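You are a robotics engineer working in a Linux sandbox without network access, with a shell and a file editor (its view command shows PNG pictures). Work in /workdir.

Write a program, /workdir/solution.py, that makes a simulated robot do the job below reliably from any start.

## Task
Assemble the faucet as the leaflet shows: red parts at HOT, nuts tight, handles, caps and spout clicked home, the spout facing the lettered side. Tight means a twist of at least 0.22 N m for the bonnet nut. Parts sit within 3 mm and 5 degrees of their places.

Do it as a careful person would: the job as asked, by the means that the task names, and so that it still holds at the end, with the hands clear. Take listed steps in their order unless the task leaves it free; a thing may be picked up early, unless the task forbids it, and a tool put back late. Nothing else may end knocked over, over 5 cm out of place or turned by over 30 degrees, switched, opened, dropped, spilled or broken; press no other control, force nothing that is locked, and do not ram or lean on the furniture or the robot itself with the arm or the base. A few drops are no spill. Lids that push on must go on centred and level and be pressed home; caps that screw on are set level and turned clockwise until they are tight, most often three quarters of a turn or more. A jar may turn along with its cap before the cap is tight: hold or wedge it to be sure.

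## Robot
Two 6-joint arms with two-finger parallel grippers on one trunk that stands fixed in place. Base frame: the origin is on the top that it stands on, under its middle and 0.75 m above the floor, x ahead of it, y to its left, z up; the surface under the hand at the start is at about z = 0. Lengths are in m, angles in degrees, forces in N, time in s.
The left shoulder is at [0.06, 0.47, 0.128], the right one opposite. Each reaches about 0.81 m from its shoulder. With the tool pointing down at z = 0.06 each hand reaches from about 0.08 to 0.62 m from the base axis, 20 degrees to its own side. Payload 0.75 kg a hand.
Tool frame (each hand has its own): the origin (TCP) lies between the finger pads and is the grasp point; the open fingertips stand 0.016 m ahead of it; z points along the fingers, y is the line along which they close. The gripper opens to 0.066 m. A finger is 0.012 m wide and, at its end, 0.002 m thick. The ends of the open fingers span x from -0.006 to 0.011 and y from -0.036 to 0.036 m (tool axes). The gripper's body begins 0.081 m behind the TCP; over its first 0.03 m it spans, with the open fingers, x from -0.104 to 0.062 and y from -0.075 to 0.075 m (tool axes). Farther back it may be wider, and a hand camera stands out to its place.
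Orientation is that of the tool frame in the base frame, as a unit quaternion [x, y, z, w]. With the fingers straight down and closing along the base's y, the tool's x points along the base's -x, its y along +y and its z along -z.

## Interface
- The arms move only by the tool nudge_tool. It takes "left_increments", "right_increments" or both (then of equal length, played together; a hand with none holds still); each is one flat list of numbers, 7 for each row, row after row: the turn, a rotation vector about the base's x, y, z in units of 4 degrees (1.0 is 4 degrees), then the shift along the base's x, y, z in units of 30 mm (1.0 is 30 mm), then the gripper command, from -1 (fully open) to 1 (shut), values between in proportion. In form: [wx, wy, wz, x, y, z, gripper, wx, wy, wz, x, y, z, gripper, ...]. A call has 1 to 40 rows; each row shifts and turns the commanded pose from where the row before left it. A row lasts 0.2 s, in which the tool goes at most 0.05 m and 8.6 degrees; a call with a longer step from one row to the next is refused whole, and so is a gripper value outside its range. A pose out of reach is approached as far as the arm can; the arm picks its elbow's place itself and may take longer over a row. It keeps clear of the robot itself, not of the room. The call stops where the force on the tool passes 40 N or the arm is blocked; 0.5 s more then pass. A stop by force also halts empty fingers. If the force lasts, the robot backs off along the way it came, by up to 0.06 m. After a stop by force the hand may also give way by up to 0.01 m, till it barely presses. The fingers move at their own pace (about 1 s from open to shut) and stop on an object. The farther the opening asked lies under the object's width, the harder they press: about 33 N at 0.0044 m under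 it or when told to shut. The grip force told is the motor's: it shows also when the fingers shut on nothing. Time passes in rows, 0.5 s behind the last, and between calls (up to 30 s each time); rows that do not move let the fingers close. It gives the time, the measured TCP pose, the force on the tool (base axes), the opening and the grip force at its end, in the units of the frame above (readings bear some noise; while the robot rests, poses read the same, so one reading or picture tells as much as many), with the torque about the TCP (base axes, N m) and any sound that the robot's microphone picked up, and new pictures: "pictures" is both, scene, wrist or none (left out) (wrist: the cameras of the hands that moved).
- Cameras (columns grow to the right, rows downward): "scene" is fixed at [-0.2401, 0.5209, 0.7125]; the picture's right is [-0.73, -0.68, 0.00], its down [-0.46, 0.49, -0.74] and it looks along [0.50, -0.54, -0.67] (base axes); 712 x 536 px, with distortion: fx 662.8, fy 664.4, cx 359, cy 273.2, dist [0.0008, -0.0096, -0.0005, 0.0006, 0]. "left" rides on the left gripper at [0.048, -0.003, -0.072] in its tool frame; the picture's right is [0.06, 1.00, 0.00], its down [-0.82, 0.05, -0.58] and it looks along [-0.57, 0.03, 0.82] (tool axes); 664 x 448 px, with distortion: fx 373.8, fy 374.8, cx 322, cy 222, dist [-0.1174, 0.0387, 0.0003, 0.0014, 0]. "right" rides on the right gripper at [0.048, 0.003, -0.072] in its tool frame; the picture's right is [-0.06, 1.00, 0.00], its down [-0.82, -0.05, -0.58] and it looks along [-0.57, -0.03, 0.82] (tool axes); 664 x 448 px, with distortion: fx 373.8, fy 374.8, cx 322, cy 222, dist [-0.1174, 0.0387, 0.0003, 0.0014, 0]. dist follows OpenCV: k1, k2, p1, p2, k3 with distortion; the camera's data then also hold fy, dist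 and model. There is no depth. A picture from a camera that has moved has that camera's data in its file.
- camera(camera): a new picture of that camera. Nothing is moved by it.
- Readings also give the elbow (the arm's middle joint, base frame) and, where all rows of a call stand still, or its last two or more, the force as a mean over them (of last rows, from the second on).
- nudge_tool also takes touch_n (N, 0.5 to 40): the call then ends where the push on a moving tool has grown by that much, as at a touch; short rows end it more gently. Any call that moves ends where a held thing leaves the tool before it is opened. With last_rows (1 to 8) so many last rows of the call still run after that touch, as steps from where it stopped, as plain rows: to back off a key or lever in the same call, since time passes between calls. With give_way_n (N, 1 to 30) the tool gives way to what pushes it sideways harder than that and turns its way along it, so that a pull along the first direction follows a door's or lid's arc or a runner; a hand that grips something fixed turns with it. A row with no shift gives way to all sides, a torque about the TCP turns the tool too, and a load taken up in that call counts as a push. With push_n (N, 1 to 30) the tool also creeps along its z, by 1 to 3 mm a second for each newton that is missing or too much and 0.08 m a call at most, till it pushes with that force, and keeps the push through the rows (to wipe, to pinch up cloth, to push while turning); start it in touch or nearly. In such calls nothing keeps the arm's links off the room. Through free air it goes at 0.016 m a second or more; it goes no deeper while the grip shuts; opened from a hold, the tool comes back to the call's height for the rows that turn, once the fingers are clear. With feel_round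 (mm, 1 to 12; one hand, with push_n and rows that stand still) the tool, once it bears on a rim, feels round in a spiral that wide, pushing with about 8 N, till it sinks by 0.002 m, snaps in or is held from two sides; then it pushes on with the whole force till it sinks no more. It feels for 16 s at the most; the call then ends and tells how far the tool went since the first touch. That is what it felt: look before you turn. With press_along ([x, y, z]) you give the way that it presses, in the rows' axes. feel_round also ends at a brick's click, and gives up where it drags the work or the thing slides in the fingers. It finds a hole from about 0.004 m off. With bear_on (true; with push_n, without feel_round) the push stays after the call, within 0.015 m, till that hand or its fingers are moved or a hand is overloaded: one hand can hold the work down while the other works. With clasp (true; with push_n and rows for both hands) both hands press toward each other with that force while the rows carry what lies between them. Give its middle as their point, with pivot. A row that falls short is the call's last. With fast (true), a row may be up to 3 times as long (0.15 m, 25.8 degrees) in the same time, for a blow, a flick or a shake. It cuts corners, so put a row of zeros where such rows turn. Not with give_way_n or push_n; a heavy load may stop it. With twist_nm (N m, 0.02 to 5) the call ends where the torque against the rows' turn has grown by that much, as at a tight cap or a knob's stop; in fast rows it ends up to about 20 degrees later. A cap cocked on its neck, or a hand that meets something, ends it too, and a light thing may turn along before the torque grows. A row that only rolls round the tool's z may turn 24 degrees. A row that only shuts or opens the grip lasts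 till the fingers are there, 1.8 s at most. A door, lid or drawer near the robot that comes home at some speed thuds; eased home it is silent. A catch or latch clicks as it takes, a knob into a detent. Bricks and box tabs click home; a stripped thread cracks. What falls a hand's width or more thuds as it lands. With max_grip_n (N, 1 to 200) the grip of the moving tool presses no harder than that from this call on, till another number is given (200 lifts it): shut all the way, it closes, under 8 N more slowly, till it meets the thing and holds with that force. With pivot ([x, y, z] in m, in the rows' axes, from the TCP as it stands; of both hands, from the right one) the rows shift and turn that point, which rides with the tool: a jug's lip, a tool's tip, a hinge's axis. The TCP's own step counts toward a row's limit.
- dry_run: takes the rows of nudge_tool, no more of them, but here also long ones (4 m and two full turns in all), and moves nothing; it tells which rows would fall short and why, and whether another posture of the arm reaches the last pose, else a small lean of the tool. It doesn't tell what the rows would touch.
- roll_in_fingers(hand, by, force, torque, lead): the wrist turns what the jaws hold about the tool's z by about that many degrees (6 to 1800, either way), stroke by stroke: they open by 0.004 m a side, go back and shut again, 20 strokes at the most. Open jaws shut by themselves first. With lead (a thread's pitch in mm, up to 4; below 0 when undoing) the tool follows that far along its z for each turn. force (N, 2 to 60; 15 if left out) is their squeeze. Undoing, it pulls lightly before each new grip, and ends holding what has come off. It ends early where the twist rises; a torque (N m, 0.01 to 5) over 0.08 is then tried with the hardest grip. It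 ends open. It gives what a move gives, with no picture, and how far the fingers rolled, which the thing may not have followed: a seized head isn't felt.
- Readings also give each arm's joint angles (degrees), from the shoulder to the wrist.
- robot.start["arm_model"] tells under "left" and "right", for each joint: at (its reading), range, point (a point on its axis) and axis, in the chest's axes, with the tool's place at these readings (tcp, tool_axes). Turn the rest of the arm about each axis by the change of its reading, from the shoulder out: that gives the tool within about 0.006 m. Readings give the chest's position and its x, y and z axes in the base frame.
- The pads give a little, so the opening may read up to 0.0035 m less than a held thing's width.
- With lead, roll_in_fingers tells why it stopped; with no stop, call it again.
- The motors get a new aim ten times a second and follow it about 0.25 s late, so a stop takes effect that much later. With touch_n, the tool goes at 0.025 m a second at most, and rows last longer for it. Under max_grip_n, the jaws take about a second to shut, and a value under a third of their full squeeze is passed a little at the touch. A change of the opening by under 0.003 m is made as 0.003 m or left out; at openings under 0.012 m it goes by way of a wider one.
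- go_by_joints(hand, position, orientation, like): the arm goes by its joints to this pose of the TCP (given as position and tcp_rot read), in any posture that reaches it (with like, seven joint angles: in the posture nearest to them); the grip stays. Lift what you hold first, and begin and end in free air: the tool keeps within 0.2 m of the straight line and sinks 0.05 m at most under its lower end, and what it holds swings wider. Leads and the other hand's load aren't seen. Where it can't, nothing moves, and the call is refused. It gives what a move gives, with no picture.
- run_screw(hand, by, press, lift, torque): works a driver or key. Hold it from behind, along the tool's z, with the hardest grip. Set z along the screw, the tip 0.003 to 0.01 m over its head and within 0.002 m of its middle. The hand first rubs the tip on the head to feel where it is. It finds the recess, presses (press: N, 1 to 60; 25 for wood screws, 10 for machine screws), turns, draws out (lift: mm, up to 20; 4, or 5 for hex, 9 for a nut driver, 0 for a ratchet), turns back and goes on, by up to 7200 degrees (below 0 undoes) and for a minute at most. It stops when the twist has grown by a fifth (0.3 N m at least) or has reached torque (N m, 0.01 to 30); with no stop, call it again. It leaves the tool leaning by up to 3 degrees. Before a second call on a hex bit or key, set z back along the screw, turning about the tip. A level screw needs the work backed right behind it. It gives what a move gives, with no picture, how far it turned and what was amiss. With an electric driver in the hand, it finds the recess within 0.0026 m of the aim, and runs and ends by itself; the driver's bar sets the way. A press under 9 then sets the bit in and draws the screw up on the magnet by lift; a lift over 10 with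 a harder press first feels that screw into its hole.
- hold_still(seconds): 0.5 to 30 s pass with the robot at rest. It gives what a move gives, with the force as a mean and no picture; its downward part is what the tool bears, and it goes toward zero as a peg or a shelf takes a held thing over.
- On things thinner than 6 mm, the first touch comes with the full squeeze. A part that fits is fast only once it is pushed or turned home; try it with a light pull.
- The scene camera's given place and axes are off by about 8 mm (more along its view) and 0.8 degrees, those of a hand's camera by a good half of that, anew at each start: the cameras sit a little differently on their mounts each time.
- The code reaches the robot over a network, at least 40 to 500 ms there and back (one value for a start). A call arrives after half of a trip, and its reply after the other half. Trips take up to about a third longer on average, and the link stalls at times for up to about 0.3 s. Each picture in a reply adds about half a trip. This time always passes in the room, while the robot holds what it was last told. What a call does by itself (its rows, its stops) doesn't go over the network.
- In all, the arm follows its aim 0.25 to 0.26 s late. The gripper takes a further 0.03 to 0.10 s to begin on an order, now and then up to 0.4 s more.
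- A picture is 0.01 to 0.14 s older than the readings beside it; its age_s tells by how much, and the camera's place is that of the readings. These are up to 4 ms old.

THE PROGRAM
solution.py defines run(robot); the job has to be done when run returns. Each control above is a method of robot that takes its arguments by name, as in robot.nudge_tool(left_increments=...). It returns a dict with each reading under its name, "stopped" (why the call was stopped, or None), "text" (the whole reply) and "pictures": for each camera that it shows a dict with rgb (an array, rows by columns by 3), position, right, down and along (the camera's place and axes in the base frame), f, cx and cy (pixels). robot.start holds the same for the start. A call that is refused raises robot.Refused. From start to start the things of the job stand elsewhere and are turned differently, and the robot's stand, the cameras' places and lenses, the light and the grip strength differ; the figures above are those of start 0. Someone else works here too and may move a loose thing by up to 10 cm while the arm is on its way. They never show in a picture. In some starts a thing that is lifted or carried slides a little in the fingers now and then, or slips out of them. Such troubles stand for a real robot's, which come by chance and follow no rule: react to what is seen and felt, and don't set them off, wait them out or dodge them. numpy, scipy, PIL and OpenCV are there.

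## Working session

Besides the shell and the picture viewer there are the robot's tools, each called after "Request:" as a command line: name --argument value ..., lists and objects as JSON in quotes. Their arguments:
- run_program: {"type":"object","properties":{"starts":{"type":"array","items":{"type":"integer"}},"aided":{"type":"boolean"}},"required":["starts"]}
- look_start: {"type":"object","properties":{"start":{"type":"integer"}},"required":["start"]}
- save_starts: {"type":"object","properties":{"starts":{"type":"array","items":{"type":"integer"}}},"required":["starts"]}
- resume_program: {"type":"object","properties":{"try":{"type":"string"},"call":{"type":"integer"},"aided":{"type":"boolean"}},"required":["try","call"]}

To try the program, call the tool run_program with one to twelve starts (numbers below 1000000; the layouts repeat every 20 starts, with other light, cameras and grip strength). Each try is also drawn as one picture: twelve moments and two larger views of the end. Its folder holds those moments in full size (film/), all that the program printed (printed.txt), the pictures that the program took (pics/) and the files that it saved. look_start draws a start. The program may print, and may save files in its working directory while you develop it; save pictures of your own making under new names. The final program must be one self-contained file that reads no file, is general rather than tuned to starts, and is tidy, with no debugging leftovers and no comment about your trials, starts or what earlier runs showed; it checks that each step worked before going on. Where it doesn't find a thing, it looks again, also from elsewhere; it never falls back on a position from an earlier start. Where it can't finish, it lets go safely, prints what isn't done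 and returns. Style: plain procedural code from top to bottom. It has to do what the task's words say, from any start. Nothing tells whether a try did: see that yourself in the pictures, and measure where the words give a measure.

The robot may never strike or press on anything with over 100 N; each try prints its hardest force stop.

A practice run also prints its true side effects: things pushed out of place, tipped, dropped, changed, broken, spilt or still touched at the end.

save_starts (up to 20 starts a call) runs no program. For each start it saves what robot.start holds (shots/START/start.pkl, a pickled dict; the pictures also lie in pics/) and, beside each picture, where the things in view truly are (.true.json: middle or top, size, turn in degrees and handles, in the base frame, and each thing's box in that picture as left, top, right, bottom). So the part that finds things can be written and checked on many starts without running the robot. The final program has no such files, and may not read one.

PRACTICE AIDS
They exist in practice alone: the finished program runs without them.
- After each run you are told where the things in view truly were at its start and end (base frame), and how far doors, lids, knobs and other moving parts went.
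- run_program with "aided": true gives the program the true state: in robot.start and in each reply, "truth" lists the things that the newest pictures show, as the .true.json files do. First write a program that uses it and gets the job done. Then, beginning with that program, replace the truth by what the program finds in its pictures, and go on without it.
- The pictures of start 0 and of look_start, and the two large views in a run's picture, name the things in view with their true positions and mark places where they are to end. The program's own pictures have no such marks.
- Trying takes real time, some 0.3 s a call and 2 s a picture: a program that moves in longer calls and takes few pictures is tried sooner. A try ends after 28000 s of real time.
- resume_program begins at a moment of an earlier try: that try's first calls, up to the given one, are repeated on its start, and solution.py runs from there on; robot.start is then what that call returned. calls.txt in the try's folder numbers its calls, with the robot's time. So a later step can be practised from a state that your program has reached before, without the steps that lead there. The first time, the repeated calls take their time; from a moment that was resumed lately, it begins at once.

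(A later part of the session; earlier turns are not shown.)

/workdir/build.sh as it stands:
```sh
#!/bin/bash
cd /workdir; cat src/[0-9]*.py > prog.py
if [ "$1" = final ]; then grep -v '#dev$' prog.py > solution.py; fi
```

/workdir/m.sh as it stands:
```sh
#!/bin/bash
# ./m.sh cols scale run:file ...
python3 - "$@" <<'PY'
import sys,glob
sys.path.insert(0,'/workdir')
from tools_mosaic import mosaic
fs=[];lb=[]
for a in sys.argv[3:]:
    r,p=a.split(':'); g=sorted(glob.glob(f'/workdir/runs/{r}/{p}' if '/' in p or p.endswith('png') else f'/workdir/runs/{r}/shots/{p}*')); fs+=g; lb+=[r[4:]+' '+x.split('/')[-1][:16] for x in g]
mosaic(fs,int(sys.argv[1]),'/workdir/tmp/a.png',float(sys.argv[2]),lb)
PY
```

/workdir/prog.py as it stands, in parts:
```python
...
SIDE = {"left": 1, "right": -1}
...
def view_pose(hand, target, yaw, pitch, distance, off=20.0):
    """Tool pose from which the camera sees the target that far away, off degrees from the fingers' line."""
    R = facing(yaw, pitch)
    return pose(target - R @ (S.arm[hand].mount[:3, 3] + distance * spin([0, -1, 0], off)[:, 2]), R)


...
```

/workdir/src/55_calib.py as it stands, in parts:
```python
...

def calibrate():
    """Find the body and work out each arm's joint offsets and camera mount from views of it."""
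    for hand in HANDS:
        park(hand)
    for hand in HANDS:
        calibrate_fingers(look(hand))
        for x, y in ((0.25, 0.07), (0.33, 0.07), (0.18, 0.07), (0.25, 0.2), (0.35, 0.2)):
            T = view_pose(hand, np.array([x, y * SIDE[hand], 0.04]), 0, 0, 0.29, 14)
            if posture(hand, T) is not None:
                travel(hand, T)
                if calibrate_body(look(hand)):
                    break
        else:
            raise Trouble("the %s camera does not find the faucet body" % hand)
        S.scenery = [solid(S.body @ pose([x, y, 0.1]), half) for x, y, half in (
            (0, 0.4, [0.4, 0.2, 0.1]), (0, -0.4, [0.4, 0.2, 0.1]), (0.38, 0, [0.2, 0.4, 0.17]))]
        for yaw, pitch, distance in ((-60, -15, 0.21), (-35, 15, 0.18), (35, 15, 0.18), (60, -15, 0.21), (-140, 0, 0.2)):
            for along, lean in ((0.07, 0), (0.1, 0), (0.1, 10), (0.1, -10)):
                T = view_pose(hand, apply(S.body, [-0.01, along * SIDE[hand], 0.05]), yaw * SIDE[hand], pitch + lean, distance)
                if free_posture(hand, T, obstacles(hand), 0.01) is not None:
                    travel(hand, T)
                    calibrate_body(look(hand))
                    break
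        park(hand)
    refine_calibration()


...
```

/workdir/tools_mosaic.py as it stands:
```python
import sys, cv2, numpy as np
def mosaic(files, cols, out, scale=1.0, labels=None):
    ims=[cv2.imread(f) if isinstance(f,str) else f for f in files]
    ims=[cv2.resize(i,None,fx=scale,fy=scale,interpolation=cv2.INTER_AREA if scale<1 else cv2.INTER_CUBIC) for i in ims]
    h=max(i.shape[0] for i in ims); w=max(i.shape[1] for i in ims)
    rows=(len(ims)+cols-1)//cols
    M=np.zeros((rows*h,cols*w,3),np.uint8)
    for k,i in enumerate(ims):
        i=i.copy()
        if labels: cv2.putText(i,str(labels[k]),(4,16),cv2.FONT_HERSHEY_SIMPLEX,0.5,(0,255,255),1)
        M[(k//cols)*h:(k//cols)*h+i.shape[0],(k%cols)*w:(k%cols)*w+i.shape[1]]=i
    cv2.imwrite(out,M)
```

```bash
cd /workdir && python3 - <<'E'
p='src/55_calib.py'; s=open(p).read()
s=s.replace('''        for x, y in ((0.25, 0.07), (0.33, 0.07), (0.18, 0.07), (0.25, 0.2), (0.35, 0.2)):
            T = view_pose(hand, np.array([x, y * SIDE[hand], 0.04]), 0, 0, 0.29, 14)
''','''        for x, y, pitch in SEARCH:
            T = view_pose(hand, np.array([x, y * SIDE[hand], 0.04]), 0, pitch, 0.29, 14)
''')
s=s.replace('''def calibrate():''','''SEARCH = ((0.24, 0.07, 0), (0.21, 0.03, 0), (0.17, 0.07, -10), (0.21, -0.02, 0), (0.33, 0.07, 0), (0.25, 0.2, 0), (0.35, 0.2, 0))


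def calibrate():''')
s=s.replace('''SEARCH = (''','''# where the body is looked for: x, y to the hand's own side, and the pitch of the tool
SEARCH = (''')
open(p,'w').write(s)
E
./build.sh; grep -n -E "TROUBLE|STUCK|CREEP|>>|PLAN|RESULT" runs/039_start136/dev.txt | cut -c1-200 | sed -n 18,70p
```

```text
158:[435 t1070]    >> roll_in_fingers the twist at the wrist rose to the torque asked for None
161:[442 t1091]    >> roll_in_fingers the twist at the wrist rose to the torque asked for None
165:[448 t1103] RESULT nut cold False -0.3 0.4 -0.0
167:[450 t1107] PLAN sleeve middle right 2.0 tilt 5 at [ 150. -324.    2.] to None
169:[454 t1118] PLAN sleeve middle right 3.0 tilt 4 at [ 153. -320.    5.] to None
199:[507 t1193] RESULT sleeve middle False -0.3 0.5 -0.0
201:[509 t1201] PLAN bell hot left 3.8 tilt 20 at [346. 260.   6.] to None
206:[519 t1222]    >> nudge_tool stopped in row 10 (left hand): the held thing left the tool; the commanded pose is now the thud
207:[519 t1222] TROUBLE the bell slipped out of the fingers check_grip < send < play < travel < hover < seat
210:[527 t1238] PLAN bell hot left 4.7 tilt 20 at [349. 217.   6.] to None
221:[560 t1286] STUCK (0, 0) 3.0
226:[576 t1303] STUCK (-1.5, 0) 3.0
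231:[592 t1319] STUCK (1.5, 0) 3.0
237:[606 t1334] STUCK (0, 1.5) 3.0
241:[621 t1350] STUCK (0, -1.5) 2.9
249:[645 t1376] STUCK (0, 0) 2.9
255:[662 t1394] STUCK (3, 0) 3.1
262:[680 t1413] STUCK (-3, 0) 3.1
267:[689 t1422] STUCK (0, 0) 3.1
272:[705 t1439] STUCK (1.5, 1.5) 2.7
275:[719 t1454] STUCK (-1.5, -1.5) 7.6
281:[755 t1494] STUCK (1.5, -1.5) 5.8
286:[771 t1511] STUCK (-1.5, 1.5) 5.1
291:[787 t1527] STUCK (0, 3) 4.6
295:[802 t1543] STUCK (0, -3) 5.4
301:[812 t1554] STUCK (0, 0) 4.9
302:[815 t1558] TROUBLE the bell does not go onto its place seat < mount < attempt
303:[820 t1569]    >> nudge_tool stopped in row 12 (left hand): the force on the tool changed by as much as was asked; the  None
307:[831 t1591] PLAN bell hot left 5.7 tilt 20 at [247. 140.   5.] to None
322:[872 t1653] RESULT bell hot False -0.6 0.2 0.0
324:[874 t1657] PLAN bell cold right 7.9 tilt 28 at [422.  49.   4.] to None
345:[921 t1723] RESULT bell cold False 0.1 0.3 -0.0
347:[923 t1729] PLAN handle hot right 3.1 tilt 20 at [ 281. -347.    7.] to None
367:[962 t1782]    >> nudge_tool None snap
371:[969 t1795] RESULT handle hot True 0.6 0.7 -0.6
373:[971 t1799] PLAN handle cold right 0.0 tilt 0 at [ 254. -508.    8.] to None
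376:[979 t1814]    >> nudge_tool stopped in row 1 (right hand): the force on the tool passed its limit at 40 N (the reading None
402:[1018 t1861]    >> nudge_tool None snap
406:[1025 t1873] RESULT handle cold True 0.6 0.3 0.2
408:[1027 t1877] PLAN red cap hot right 6.6 tilt 20 at [ 218. -385.    8.] to None
421:[1060 t1936]    >> nudge_tool None snap
425:[1067 t1948] RESULT red cap hot True -0.6 0.7 0.0
427:[1069 t1952] PLAN blue cap cold right 1.2 tilt 0 at [ 206. -325.    9.] to None
444:[1101 t1998]    >> nudge_tool None snap
448:[1108 t2010] RESULT blue cap cold True 0.1 0.4 -0.0
450:[1110 t2015] PLAN spout middle right 8.1 tilt 8 at [ 387. -336.   10.] to None
477:[1159 t2085]    >> nudge_tool None snap
481:[1166 t2097] RESULT spout middle True -1.2 0.5 0.1
```

```bash
cd /workdir && sed -n 204,232p runs/039_start136/dev.txt | cut -c1-220; sed -n 300,312p runs/039_start136/dev.txt | cut -c1-220; sed -n 373,382p runs/039_start136/dev.txt | cut -c1-250; ls runs/039_start136/shots | awk -F_ '$1>=519 && $1<=835'
```

```text
[516 t1216] shut [-0.83  0.31 -0.16  0.18 -0.12  0.16] F[-3.  -0.1  6. ] M[ 0.1  -0.06  0.03] w47.8 g33.0
[518 t1219] held 0.72 firm [ 0.12  0.02  0.37  0.37 -0.79 -0.02] [51, 37, 33, 37, 2] F[ 0.9  0.1 -2.5] M[-0.05 -0.04 -0.01] w47.8 g32.7 TRUTH d[-5.1 -0.7  1.6] tilt 0 vs 1
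[519 t1222]    >> nudge_tool stopped in row 10 (left hand): the held thing left the tool; the commanded pose is now the thud
[519 t1222] TROUBLE the bell slipped out of the fingers check_grip < send < play < travel < hover < seat
[521 t1225] changes [[364.0, 240.0, 18.0], [352.0, 276.0, 18.0], [376.0, 204.0, 18.0]]
[527 t1238] examine [364. 240.  18.] [('bell', np.float64(1.3), np.float64(0.76), array([349., 217.,  23.]), 0, 'TRUTH d[-6.5 -0.8  2.5] tilt 0')]
[527 t1238] PLAN bell hot left 4.7 tilt 20 at [349. 217.   6.] to None
[531 t1249] refit bell 0.63 0.59 [-0.67 -0.53  0.72  0.    0.    4.56] tilt 0 TRUTH d[-5.8 -0.2  1.8] tilt 0
[539 t1259] at grasp [ 0.39 -0.21  1.03 -0.12 -0.25 -0.07] F[ 0.  -0.7 -0.2] M[ 0.   -0.05  0.03] w66.0 g0.1
[540 t1261] shut [-0.25  0.48  0.11 -0.08 -0.24 -0.2 ] F[ 0.7 -2.6  2. ] M[0.02 0.07 0.05] w47.5 g33.0
[542 t1263] held 0.67 firm [ 0.66 -0.   -0.13  0.25 -0.25 -0.01] [44, 33, 32, 11, 33] F[ 0.6 -0.4 -2.5] M[-0.02 -0.03  0.01] w47.5 g33.1 TRUTH d[-5.4 -0.2  0.9] tilt 1 vs 0
[544 t1269] held 0.66 firm [ 0.69  0.06 -0.06  0.34 -0.39 -0.03] [42, 29, 18, 31, 30] F[ 0.5 -0.6  1.6] M[ 0.08  0.06 -0.01] w47.5 g32.2 TRUTH d[-1.4 -2.5 -0.1] tilt 1 vs 0
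[544 t1269] body 0.72 125 marks 72 93 [-0.31  0.07  0.03 -0.03  0.03 -0.61]
[557 t1283]    sink 0 [ 0.1 -0.   6.5] [-0.44 -0.17  0.05] F[-0.8  1.6 -1. ] M[-0.04 -0.04 -0.02] w47.4 g32.2
[558 t1284]    sink 0 [ 0.2 -0.8  4.9] [-0.5  -0.18  0.06] F[-0.5  0.3  0.1] M[0.05 0.02 0.02] w47.4 g32.4
[559 t1285]    sink 0 [ 0.2 -0.3  3. ] [-0.32 -0.13  0.06] F[-1.2  1.8  2.2] M[-0.17 -0.06 -0.03] w47.4 g32.5
[560 t1286]    sink 0 [ 0.1 -0.3  3. ] [-0.29 -0.12  0.06] F[-0.2  2.2  6.1] M[-0.03 -0.01 -0.01] w47.4 g32.5
[560 t1286] STUCK (0, 0) 3.0
[573 t1300]    sink 0 [ 1.  -0.4  7.8] [-0.62 -0.02  0.32] F[ 3.2 -0.6  2.8] M[-0.15 -0.05 -0.01] w47.4 g32.3
[574 t1301]    sink 0 [ 0.8 -0.1  4.2] [-0.28  0.12  0.34] F[ 2.  -2.8  1.4] M[-0.02  0.    0.04] w47.4 g32.3
[575 t1302]    sink 0 [ 1.  -0.2  3.1] [-0.08  0.19  0.37] F[0.1 3.5 4.4] M[-0.16 -0.15 -0.01] w47.4 g32.4
[576 t1303]    sink 0 [ 1.  -0.4  3. ] [-0.05  0.19  0.33] F[1.1 2.3 7.9] M[-0.07 -0.06  0.05] w47.4 g32.1
[576 t1303] STUCK (-1.5, 0) 3.0
[589 t1316]    sink 0 [0.1 0.4 7.5] [ 0.05 -0.22 -0.02] F[-3.4  9.3  6. ] M[0.19 0.08 0.04] w47.4 g31.9
[590 t1317]    sink 0 [-0.1  0.2  5. ] [ 0.02 -0.16 -0.05] F[-2.1  8.7  4.5] M[0.09 0.05 0.03] w47.4 g32.3
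[591 t1318]    sink 0 [-0.3  0.4  2.9] [ 0.19 -0.08 -0.2 ] F[-1.6  7.7  7. ] M[-0.09  0.02  0.  ] w47.4 g32.4
[592 t1319]    sink 0 [-0.3  0.2  3. ] [ 0.18 -0.17 -0.29] F[-4.1  9.8  7.3] M[-0.2   0.09 -0.07] w47.4 g32.0
[592 t1319] STUCK (1.5, 0) 3.0
[602 t1330]    sink 0 [-0.3 -1.4  8.9] [-0.56 -0.27 -0.05] F[-1.4  1.2 -0.1] M[-0.02 -0.03 -0.04] w47.4 g32.0
[812 t1554]    sink 0 [-0.2 -0.3  4.9] [-0.87 -0.03 -0.11] F[2.3 3.6 6.7] M[-0.02 -0.05 -0.02] w47.4 g32.4
[812 t1554] STUCK (0, 0) 4.9
[815 t1558] TROUBLE the bell does not go onto its place seat < mount < attempt
[820 t1569]    >> nudge_tool stopped in row 12 (left hand): the force on the tool changed by as much as was asked; the  None
[820 t1569] down [-1.99 -1.46  2.97  0.13 -0.19 -0.41] F[-0.9 -1.4  1.4] M[-0.2  -0.08 -0.05] w47.4 g32.4
[825 t1577] changes [[348.0, 272.0, 18.0], [248.0, 160.0, 18.0], [368.0, 244.0, 18.0], [268.0, 128.0, 18.0]]
[831 t1591] examine [348. 272.  18.] [('bell', np.float64(1.19), np.float64(0.72), array([247., 140.,  22.]), 0, 'TRUTH d[-1.6  1.2  4.5] tilt 0'), ('bell', np.float64(0.13), np.float64(0.18), array([339., 277.,  20.]), 
[831 t1591] PLAN bell hot left 5.7 tilt 20 at [247. 140.   5.] to None
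[835 t1601] refit bell 0.64 0.64 [-0.71  1.16  3.68 -0.    0.   13.01] tilt 0 TRUTH d[-0.9 -0.   0.8] tilt 0
[837 t1605] at grasp [-0.82 -0.11  0.66  0.18  0.11  0.23] F[-0.2  1.9  0.2] M[0.09 0.05 0.04] w66.0 g0.1
[838 t1607] shut [ 0.26 -1.14  0.31  0.03 -0.16  0.16] F[-0.1  1.1 -0.1] M[0.09 0.02 0.  ] w47.4 g32.6
[840 t1609] held 0.64 firm [-0.41 -0.01 -0.27  0.56  0.28 -0.03] [41, 32, 31, 8, 29] F[-1.2 -0.4 -3.1] M[-0.04 -0.04 -0.04] w47.4 g32.9 TRUTH d[-0.8 -0.1  0.1] tilt 0 vs 1
[842 t1616] held 0.77 firm [-0.27  0.06 -0.36  0.55  0.03  0.1 ] [56, 42, 30, 40, 13] F[ 0.1 -0.5  0.9] M[ 0.07  0.02 -0.05] w47.4 g32.8 TRUTH d[-0.8 -1.2 -0.2] tilt 1 vs 1
[971 t1799] PLAN handle cold right 0.0 tilt 0 at [ 254. -508.    8.] to None
[975 t1808] refit handle 0.6 0.55 [ 0.44 -0.48  0.71 -0.   -0.    0.49] tilt 0 TRUTH d[1.3 2.9 0.7] tilt 0
[978 t1812] at grasp [ 0.24 -0.66  0.58 -0.02  0.26 -0.03] F[ 0.8 -0.4  1.2] M[0.02 0.11 0.04] w40.7 g0.1
[979 t1814]    >> nudge_tool stopped in row 1 (right hand): the force on the tool passed its limit at 40 N (the reading None
[979 t1814] shut [ 1.1  -0.2   1.68  0.2  -0.5   0.2 ] F[0.6 0.6 0.8] M[-0.05 -0.11  0.01] w22.3 g0.2
[981 t1816] held 0.51 firm [-0.94  0.1   0.26 -0.2   1.74 -1.07] [30, 23, 19, 26, 15] F[ 0.9 -0.6 -3.8] M[-0.03 -0.11 -0.03] w19.3 g32.8 TRUTH d[0.6 2.6 1.2] tilt 1 vs 3
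[983 t1824] held 0.59 firm [-0.74 -0.01 -0.16  0.09  1.71  0.19] [42, 31, 27, 30, 26] F[ 1.  -0.4  1.2] M[-0.07  0.05  0.01] w19.3 g32.7 TRUTH d[ 0.1  1.4 -0.1] tilt 2 vs 1
[983 t1824] body 0.81 192 marks 105 122 [ 0.27 -0.06  0.01  0.02  0.    0.07]
[997 t1839]    sink 0 [ 0.1 -0.6 18.5] [ 1.68 -1.29  0.34] F[-1.  -1.4 -0.4] M[ 0.06 -0.08  0.04] w19.3 g33.3
[998 t1840]    sink 0 [-0.1 -0.9 17.2] [ 1.41 -1.07  0.35] F[-1.  -1.9 -0.7] M[0.05 0.01 0.  ] w19.3 g33.6
0521_051_change.jpg
0527_052_examine.jpg
0527_053_examine.jpg
0527_054_examine.jpg
0531_055_refit.jpg
0531_056_refit.jpg
0542_057_held.jpg
0544_058_held.jpg
0544_059_hover.jpg
0626_060_held.jpg
0626_061_hover.jpg
0724_062_held.jpg
0724_063_hover.jpg
0825_064_change.jpg
0831_065_examine.jpg
0831_066_examine.jpg
0831_067_examine.jpg
0835_068_refit.jpg
0835_069_refit.jpg
```

```bash
cd /workdir && sed -n 116,281p src/20_arm.py
```

```text
    return SAG * lever, DRAG[0] + DRAG[1] * np.abs(lever)


def grip_value(hand):
    return float(np.clip(1 - 2 * S.arm[hand].opening / OPEN, -1, 1))


def send(hand, commands, **options):
    """Run joint commands as rows; the arm's lead keeps account of how far its command lies ahead of it."""
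    arm = S.arm[hand]
    command = arm.q + arm.lead
    commands = [q for a, b in zip([command] + commands, commands) for q in swept(hand, a, b, 1.4)]
    for first in range(0, len(commands), 40):
        rows = []
        for goal in commands[first:first + 40]:
            step = difference(forward(hand, command)[0], forward(hand, goal)[0])
            rows += [*(np.degrees(step[3:]) / 4), *(step[:3] / 0.03), grip_value(hand)]
            command = goal
        reply = S.robot.nudge_tool(**{hand + "_increments": [float(x) for x in rows]}, **options)
        take_readings(reply)
        if "out of reach" in reply["text"] and not reply["stopped"]:
            reply["stopped"] = "out of reach"
        arm.lead = leads(hand, arm.q)[0] if reply["stopped"] else command - arm.q
        if "pop" in str(reply.get("heard")):
            note_pop(hand)
        if reply["stopped"]:
            break
    check_grip(hand)
    return reply


def note_pop(hand):
    """A pop means that the clicked part nearest to the fingers has come out again."""
    clicked = [part for part in S.parts if part.clicked]
    if clicked:
        part = min(clicked, key=lambda part: (part.hand != hand, np.linalg.norm(middle(part) - tool_pose(hand)[:3, 3])))
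        part.clicked = part.done = False


def check_grip(hand):
    """Notice when a part has slipped out of the fingers."""
    arm = S.arm[hand]
    part = arm.held
    if part is not None and (arm.width < 3 * MM or "left the" in (S.reply["stopped"] or "")):
        part.pose, arm.held = tool_pose(hand) @ arm.grip, None
        forget(part)
        raise Trouble("the %s slipped out of the fingers" % name_of(part))


def play(hand, path, contact=False, **options):
    """Follow a path of joint readings, each command leading its joint against weight and friction."""
    arm = S.arm[hand]
    q, commands = arm.q, []
    sag, drag = leads(hand, q)
    slack = np.clip(arm.lead - sag, -drag, drag)
    if np.abs(arm.lead - sag - slack).max() > np.radians(0.5):
        commands = swept(hand, q + arm.lead, q + sag + slack)
    for goal in path:
        sag, drag = leads(hand, goal)
        slack, q = np.clip(slack + 8 * (goal - q), -drag, drag), goal
        commands.append(goal + sag + slack)
    reply = send(hand, commands, **options)
    if reply["stopped"] and not contact:
        raise Trouble("the %s arm was stopped" % hand)
    if not reply["stopped"] and np.linalg.norm(reply[hand + "_contact_force"]) < 6.5:
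        arm.lead = sag + slack
    return reply


def stay(hand, rows=1, **options):
    """Keep the arm's command as it is."""
    arm = S.arm[hand]
    return send(hand, [arm.q + arm.lead] * rows, **options)


def felt(hand):
    """The force with which the tool presses down."""
    return S.reply.get(hand + "_mean force", S.reply[hand + "_contact_force"])[2]


def press_lead(hand):
    """How far each joint's command must lead it for each newton with which the tool presses down."""
    arm = S.arm[hand]
    return -jacobian(*forward(hand, arm.q + arm.error[:6]))[2] / STIFFNESS


def relax(hand, spares=(0.8, 1.1, 1.4)):
    """Take the load off the arm where it stands, backing off by these shares of its friction."""
    arm = S.arm[hand]
    for spare in spares:
        sag, drag = leads(hand, arm.q)
        send(hand, swept(hand, arm.q + arm.lead, arm.q + sag - spare * drag * [0, 1, 1, 0, 0, 0]))
        if felt(hand) < 4:
            return


def straight(hand, A, B, near, step=0.02, turn=5.0):
    """Joint readings along the straight line from pose A to pose B; None if it leaves the reach."""
    d = difference(A, B)
    count = int(max(1, np.ceil(np.linalg.norm(d[:3]) / step), np.ceil(np.degrees(np.linalg.norm(d[3:])) / turn)))
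    path = []
    for k in range(1, count + 1):
        near = solve_arm(hand, nudged(A, d * k / count), near)
        if near is None:
            return None
        path.append(near)
    return path


def swept(hand, start, goal, stride=1.0):
    """Joint readings evenly spaced from start to goal, each within a row of the one before."""
    poses = [forward(hand, q)[0] for q in np.linspace(start, goal, 7)]
    steps = np.array([difference(A, B) for A, B in zip(poses, poses[1:])])
    rows = 6 * max(np.linalg.norm(steps[:, :3], axis=1).max() / 0.03, np.linalg.norm(steps[:, 3:], axis=1).max() / 0.1)
    return list(np.linspace(start, goal, int(rows / stride) + 2)[1:])


def glide(hand, T, step=0.02, turn=5.0, **options):
    """Move the tool in a straight line to T."""
    path = straight(hand, tool_pose(hand), T, S.arm[hand].q, step, turn)
    if path is None:
        raise Trouble("a place is out of the %s arm's reach" % hand)
    return play(hand, path, **options)


def settle(hand, T, within=0.7 * MM, height=1.5 * MM, point=np.zeros(3), tries=10):
    """Correct the pose, sparing the stiff joints, until this point of the tool lies where T puts it; False if something is met."""
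    arm = S.arm[hand]
    for _ in range(tries):
        now, joints, axes = forward(hand, arm.q + arm.error[:6])
        miss = difference(now @ pose(point), T @ pose(point))
        if np.hypot(*miss[:2]) < within and abs(miss[2]) < height and np.linalg.norm(miss[3:]) < np.radians(1.2):
            break
        scale = 1 / np.array([within, within, 1.5 * height, 0.025, 0.025, 0.025])
        J, miss = jacobian(now @ pose(point), joints, axes) * scale[:, None], miss * scale
        change = np.zeros(6)
        for moving in (slice(None), None):
            if moving is None:
                moving = np.abs(change) > np.radians(0.05)
            A, change = J[:, moving], np.zeros(6)
            change[moving] = np.linalg.solve(A.T @ A + np.diag(EFFORT[moving]), A.T @ miss)
        play(hand, swept(hand, arm.q, arm.q + change))
        if felt(hand) > 6:
            relax(hand)
            return False
    return True


def creep(hand, T, point=np.zeros(3), stage=0.008):
    """Go straight to T in short stages, each aimed anew; False if something is met."""
    way = apply(T, point) - apply(tool_pose(hand), point)
    for share in np.linspace(1, 0, int(np.linalg.norm(way) / stage) + 2)[1:]:
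        glide(hand, shifted(T, -share * way))
        if felt(hand) > 6 or not settle(hand, shifted(T, -share * way), 1.0 * MM, 4 * MM, point, 2):
            relax(hand)
            return False
    return True


def set_fingers(hand, opening, **options):
    """Open or shut the fingers with the arm at rest."""
    arm = S.arm[hand]
    arm.opening = opening
    return stay(hand, 3, **options)
```

```bash
cd /workdir && sed -n 232,300p runs/039_start136/dev.txt | cut -c1-200; sed -n 312,323p runs/039_start136/dev.txt | cut -c1-200; ./m.sh 3 0.66 039_start136:0544_058 039_start136:0626_060 039_start136:0724_062 039_start136:0544_059 039_start136:0626_061 039_start136:0724_063
```

```text
[602 t1330]    sink 0 [-0.3 -1.4  8.9] [-0.56 -0.27 -0.05] F[-1.4  1.2 -0.1] M[-0.02 -0.03 -0.04] w47.4 g32.0
[603 t1330]    sink 0 [-0.2 -1.1  6.7] [-0.32 -0.23 -0.09] F[-0.5 -0.1  0.4] M[ 0.03  0.04 -0.02] w47.4 g32.0
[604 t1332]    sink 0 [-0.3 -0.3  2.9] [ 0.18 -0.13 -0.11] F[-1.   3.2  1.5] M[-0.11 -0.05 -0.03] w47.4 g32.3
[605 t1333]    sink 0 [-0.4 -0.4  3. ] [ 0.19 -0.08 -0.08] F[-1.4  2.4  4.5] M[-0.03  0.07 -0.02] w47.4 g32.1
[606 t1334]    sink 0 [-0.3 -0.6  3. ] [ 0.13 -0.12 -0.1 ] F[-2.7  5.   4.8] M[-0.16  0.05 -0.04] w47.4 g32.5
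[606 t1334] STUCK (0, 1.5) 3.0
[619 t1347]    sink 0 [1.3 0.3 3.7] [-0.07 -0.17 -0.74] F[1.8 5.7 1.3] M[0.06 0.05 0.03] w47.4 g32.7
[620 t1348]    sink 0 [1.3 0.3 3. ] [-0.05 -0.13 -0.73] F[1.3 9.7 3.4] M[-0.08  0.03 -0.01] w47.4 g32.4
[621 t1350]    sink 0 [1.4 0.1 2.9] [-0.07 -0.12 -0.48] F[ 0.4 10.1  5.7] M[-0.12  0.1  -0.03] w47.4 g32.2
[621 t1350] STUCK (0, -1.5) 2.9
[626 t1356] held 0.68 LOOSE [ 0.97  0.06  2.68  0.24 -0.92 -0.03] [-5, 30, 24, 29, 1] F[-2.4  4.4 -0.9] M[-0.09 -0.07  0.  ] w47.4 g32.8 TRUTH d[-0.7 -1.1 -0.1] tilt 0 vs 1
[626 t1356] body 0.77 114 marks 64 83 [-0.   -0.04  0.02 -0.04  0.03 -0.02]
[641 t1372]    sink 0 [ 0.  -0.3  8.1] [-1.   -0.39  0.11] F[-0.3  1.9 -0.6] M[-0.06 -0.01 -0.01] w47.4 g32.5
[642 t1373]    sink 0 [0.  0.  5.1] [-0.65 -0.36  0.07] F[0.3 1.2 0.7] M[0.03 0.06 0.02] w47.4 g32.2
[643 t1374]    sink 0 [ 0.5 -0.1  3.5] [-0.62 -0.45  0.09] F[-0.4 -0.8  0.6] M[0.01 0.04 0.02] w47.4 g32.0
[644 t1375]    sink 0 [ 0.5 -0.1  2.9] [-0.52 -0.42  0.2 ] F[-1.7  3.7  3.4] M[-0.19 -0.02 -0.01] w47.4 g32.3
[645 t1376]    sink 0 [ 0.4 -0.1  2.9] [-0.48 -0.38  0.22] F[-1.3  3.8  7.8] M[-0.03  0.09 -0.02] w47.4 g31.9
[645 t1376] STUCK (0, 0) 2.9
[658 t1390]    sink 0 [-0.7  1.3  8.9] [-0.46 -0.33  0.04] F[-2.1  4.   2.3] M[0.17 0.06 0.03] w47.4 g32.1
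[659 t1391]    sink 0 [-0.7  1.9  5.5] [-0.11 -0.25  0.06] F[-0.9  1.6 -0.4] M[0.   0.02 0.  ] w47.4 g31.6
[660 t1392]    sink 0 [-0.7  1.6  4.8] [-0.12 -0.27  0.13] F[-0.7  1.5  0.5] M[0.1  0.06 0.03] w47.4 g32.5
[661 t1393]    sink 0 [-1.   1.7  3.1] [ 0.04 -0.22  0.01] F[-1.3  3.7  4.6] M[-0.03  0.05  0.  ] w47.4 g31.8
[662 t1394]    sink 0 [-1.   1.6  3.1] [ 0.16 -0.21  0.06] F[-2.4  8.1  6.2] M[-0.28 -0.05 -0.02] w47.4 g32.3
[662 t1394] STUCK (3, 0) 3.1
[675 t1408]    sink 0 [ 1.9 -1.5 11.9] [-0.21 -0.01  0.03] F[ 0.7 -0.3  1.1] M[-0.19 -0.15 -0.03] w47.4 g32.4
[676 t1408]    sink 0 [ 1.9 -1.6 10.5] [-0.08  0.06  0.05] F[ 2.  -1.5  1.7] M[ 0.   -0.02  0.02] w47.4 g31.4
[677 t1410]    sink 0 [ 2.1 -1.3  7.3] [0.23 0.08 0.02] F[ 2.1 -1.2  2.3] M[-0.04 -0.01  0.  ] w47.4 g32.3
[678 t1411]    sink 0 [ 2.1 -1.2  5. ] [0.41 0.16 0.07] F[ 2.1 -1.8  1. ] M[ 0.   -0.04  0.  ] w47.4 g31.8
[679 t1412]    sink 0 [ 1.9 -1.1  3.5] [0.59 0.25 0.09] F[ 1.1 -1.9  0.8] M[-0.17 -0.12  0.01] w47.4 g32.1
[680 t1413]    sink 0 [ 2.  -1.1  3.1] [0.66 0.28 0.1 ] F[0.1 0.6 4.7] M[-0.12 -0.08 -0.02] w47.4 g32.4
[680 t1413] STUCK (-3, 0) 3.1
[686 t1419]    sink 0 [ 0.1 -0.3  5.6] [0.35 0.17 0.07] F[0.1 2.3 0.1] M[ 0.    0.02 -0.02] w47.4 g32.7
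[687 t1420]    sink 0 [-0.  -0.3  3.6] [0.45 0.21 0.28] F[0.5 2.  0.2] M[0.01 0.06 0.  ] w47.4 g32.2
[688 t1422]    sink 0 [-0.1 -0.2  3.1] [0.49 0.27 0.4 ] F[-0.2  3.6  2. ] M[-0.12 -0.09  0.02] w47.4 g32.0
[689 t1422]    sink 0 [-0.1 -0.4  3.1] [0.51 0.28 0.4 ] F[-0.5  3.8  5.1] M[-0.16 -0.03  0.02] w47.4 g32.8
[689 t1422] STUCK (0, 0) 3.1
[702 t1436]    sink 0 [-0.6 -0.5  8.6] [-0.23 -0.21  0.13] F[-3.8  2.5  0.3] M[ 0.03  0.07 -0.01] w47.4 g31.4
[703 t1437]    sink 0 [-0.5 -0.2  5.5] [ 0.11 -0.12  0.12] F[-6.4  6.7  1.6] M[0.09 0.07 0.  ] w47.4 g32.1
[704 t1438]    sink 0 [-0.7 -0.2  2.8] [ 0.34 -0.08  0.1 ] F[-6.4  8.1  4.1] M[-0.07  0.04 -0.05] w47.4 g32.5
[705 t1439]    sink 0 [-0.7 -0.3  2.7] [ 0.32 -0.05  0.16] F[-7.  10.2  7.9] M[-0.03  0.06 -0.03] w47.4 g32.0
[705 t1439] STUCK (1.5, 1.5) 2.7
[718 t1453]    sink 0 [ 1.7 -0.   7.8] [-0.47 -0.11  0.18] F[4.9 2.6 3.2] M[ 0.04 -0.05 -0.03] w47.4 g32.6
[719 t1454]    sink 0 [ 1.7 -0.1  7.6] [-0.44 -0.14  0.01] F[4.2 2.4 6.2] M[ 0.08 -0.02  0.06] w47.4 g31.7
[719 t1454] STUCK (-1.5, -1.5) 7.6
[724 t1460] held 0.68 firm [ 0.31  0.    2.24 -0.11 -0.93 -0.12] [48, 35, 23, 36, -3] F[-2.1  3.6 -2.1] M[-0.11 -0.01 -0.01] w47.4 g32.2 TRUTH d[-0.3 -1.  -1.1] tilt 1 vs 1
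[724 t1460] body 0.79 114 marks 68 82 [ 0.05  0.06  0.04 -0.03  0.04 -0.02]
[753 t1491]    sink 0 [0.3 1.3 7.3] [-0.51  0.09 -0.05] F[-2.4  4.2  0.2] M[-0.03 -0.05  0.  ] w47.4 g32.3
[754 t1492]    sink 0 [0.3 1.6 5.8] [-0.35  0.16  0.01] F[-1.9  6.8  2.4] M[ 0.   -0.04 -0.04] w47.4 g32.1
[755 t1494]    sink 0 [0.2 1.4 5.8] [-0.34  0.15 -0.  ] F[-1.6  6.9  6.5] M[0.16 0.04 0.  ] w47.4 g32.5
[755 t1494] STUCK (1.5, -1.5) 5.8
[768 t1508]    sink 0 [ 0.3 -2.9 10.1] [-1.22 -0.09 -0.7 ] F[0.4 1.2 0.2] M[ 0.03 -0.11 -0.03] w47.4 g32.5
[769 t1509]    sink 0 [ 0.  -3.2  8.1] [-1.16  0.08 -0.73] F[1.  1.1 0.6] M[0.11 0.03 0.  ] w47.4 g32.1
[770 t1510]    sink 0 [ 0.2 -2.8  5.9] [-1.05  0.16 -0.71] F[-0.3  4.3  1.4] M[ 0.17  0.03 -0.02] w47.4 g31.9
[771 t1511]    sink 0 [-0.2 -2.6  5.1] [-0.83  0.24 -0.61] F[-3.7  6.6  5.3] M[-0.03 -0.05 -0.02] w47.4 g32.1
[771 t1511] STUCK (-1.5, 1.5) 5.1
[784 t1524]    sink 0 [-1.2 -2.2  9.3] [-1.64 -0.18 -0.04] F[-0.6 -0.8  1.1] M[-0.04  0.02  0.01] w47.4 g31.7
[785 t1525]    sink 0 [-1.5 -2.   5.6] [-1.3  -0.04 -0.05] F[-2.3  0.9  0.6] M[-0.11 -0.07 -0.01] w47.4 g32.4
[786 t1526]    sink 0 [-1.8 -2.   5.2] [-1.27  0.03 -0.05] F[-1.5  0.7  2.1] M[0.05 0.02 0.04] w47.4 g32.5
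[787 t1527]    sink 0 [-2.2 -2.   4.6] [-1.26  0.16 -0.01] F[-3.9  3.6  6.1] M[-0.03 -0.04 -0.02] w47.4 g31.7
[787 t1527] STUCK (0, 3) 4.6
[800 t1541]    sink 0 [2.2 0.7 8.2] [-1.22 -0.25 -0.31] F[1.2 3.5 3.8] M[0.16 0.04 0.03] w47.4 g31.9
[801 t1542]    sink 0 [2.1 1.1 5.5] [-1.04 -0.23 -0.57] F[0.  5.4 3.5] M[-0.05 -0.13 -0.01] w47.4 g32.3
[802 t1543]    sink 0 [2.1 1.1 5.4] [-1.05 -0.23 -0.57] F[-0.5  7.1  6.5] M[ 0.01 -0.08 -0.05] w47.4 g31.6
[802 t1543] STUCK (0, -3) 5.4
[808 t1550]    sink 0 [ 0.1 -1.1  9. ] [-1.32 -0.17 -0.21] F[ 2.  -1.8  0.7] M[ 0.04 -0.08 -0.02] w47.4 g31.8
[809 t1551]    sink 0 [ 0.1 -1.   7.7] [-1.36 -0.18 -0.27] F[2.6 1.2 0.9] M[-0.03 -0.14  0.01] w47.4 g32.5
[810 t1552]    sink 0 [-0.1 -0.8  5.6] [-1.18 -0.06 -0.29] F[ 1.6 -0.1  1. ] M[ 0.06 -0.03 -0.01] w47.4 g32.1
[811 t1553]    sink 0 [-0.2 -0.3  4.9] [-0.92 -0.05 -0.17] F[0.3 1.5 2.8] M[-0.16 -0.12 -0.03] w47.4 g32.2
[812 t1554]    sink 0 [-0.2 -0.3  4.9] [-0.87 -0.03 -0.11] F[2.3 3.6 6.7] M[-0.02 -0.05 -0.02] w47.4 g32.4
[842 t1616] held 0.77 firm [-0.27  0.06 -0.36  0.55  0.03  0.1 ] [56, 42, 30, 40, 13] F[ 0.1 -0.5  0.9] M[ 0.07  0.02 -0.05] w47.4 g32.8 TRUTH d[-0.8 -1.2 -0.2] tilt 1 vs 1
[842 t1616] body 0.73 108 marks 58 73 [ 0.24  0.21  0.04 -0.03 -0.    0.11]
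[860 t1635]    sink 0 [ 0.1 -0.4  7.6] [-0.58 -0.44 -0.11] F[-1.1  1.2  0.3] M[ 0.08  0.04 -0.05] w47.4 g32.7
[861 t1636]    sink 0 [-0.1  0.4  3.1] [-0.02 -0.12  0.38] F[-1.9  2.1 -0.7] M[-0.02  0.    0.01] w47.4 g32.7
[862 t1637]    sink 0 [0.  0.5 2.8] [ 0.03 -0.16  0.37] F[0.  0.5 0.3] M[ 0.04  0.05 -0.03] w47.4 g32.7
[863 t1638]    sink 0 [-0.1  0.6 -0. ] [0.31 0.07 0.4 ] F[-1.3  2.   1.5] M[-0.16 -0.07  0.06] w47.4 g32.5
[864 t1640]    sink 0 [-0.1  0.6 -0. ] [0.32 0.04 0.33] F[-1.4  3.2  4.9] M[-0.05 -0.07  0.  ] w47.4 g32.4
[865 t1640]    sink 8 [-0.2  0.6 -0. ] [0.31 0.03 0.33] F[ 0.  -0.5  9.8] M[-0.14 -0.07  0.  ] w47.4 g32.9
[872 t1653] body 0.82 301 marks 176 195 [-0.09 -0.5   0.07 -0.07  0.03 -0.06]
[872 t1653] measure bell 0.69 [ 0.84  1.24 -0.58  0.05 -0.62  0.  ] [87, 83, 5, -26, -32, -45] TRUTH d[-0.3  0.4  0. ] tilt 0 yaw 221.0
[872 t1653] RESULT bell hot False -0.6 0.2 0.0
[872 t1653] CHECKPOINT step6 872
```

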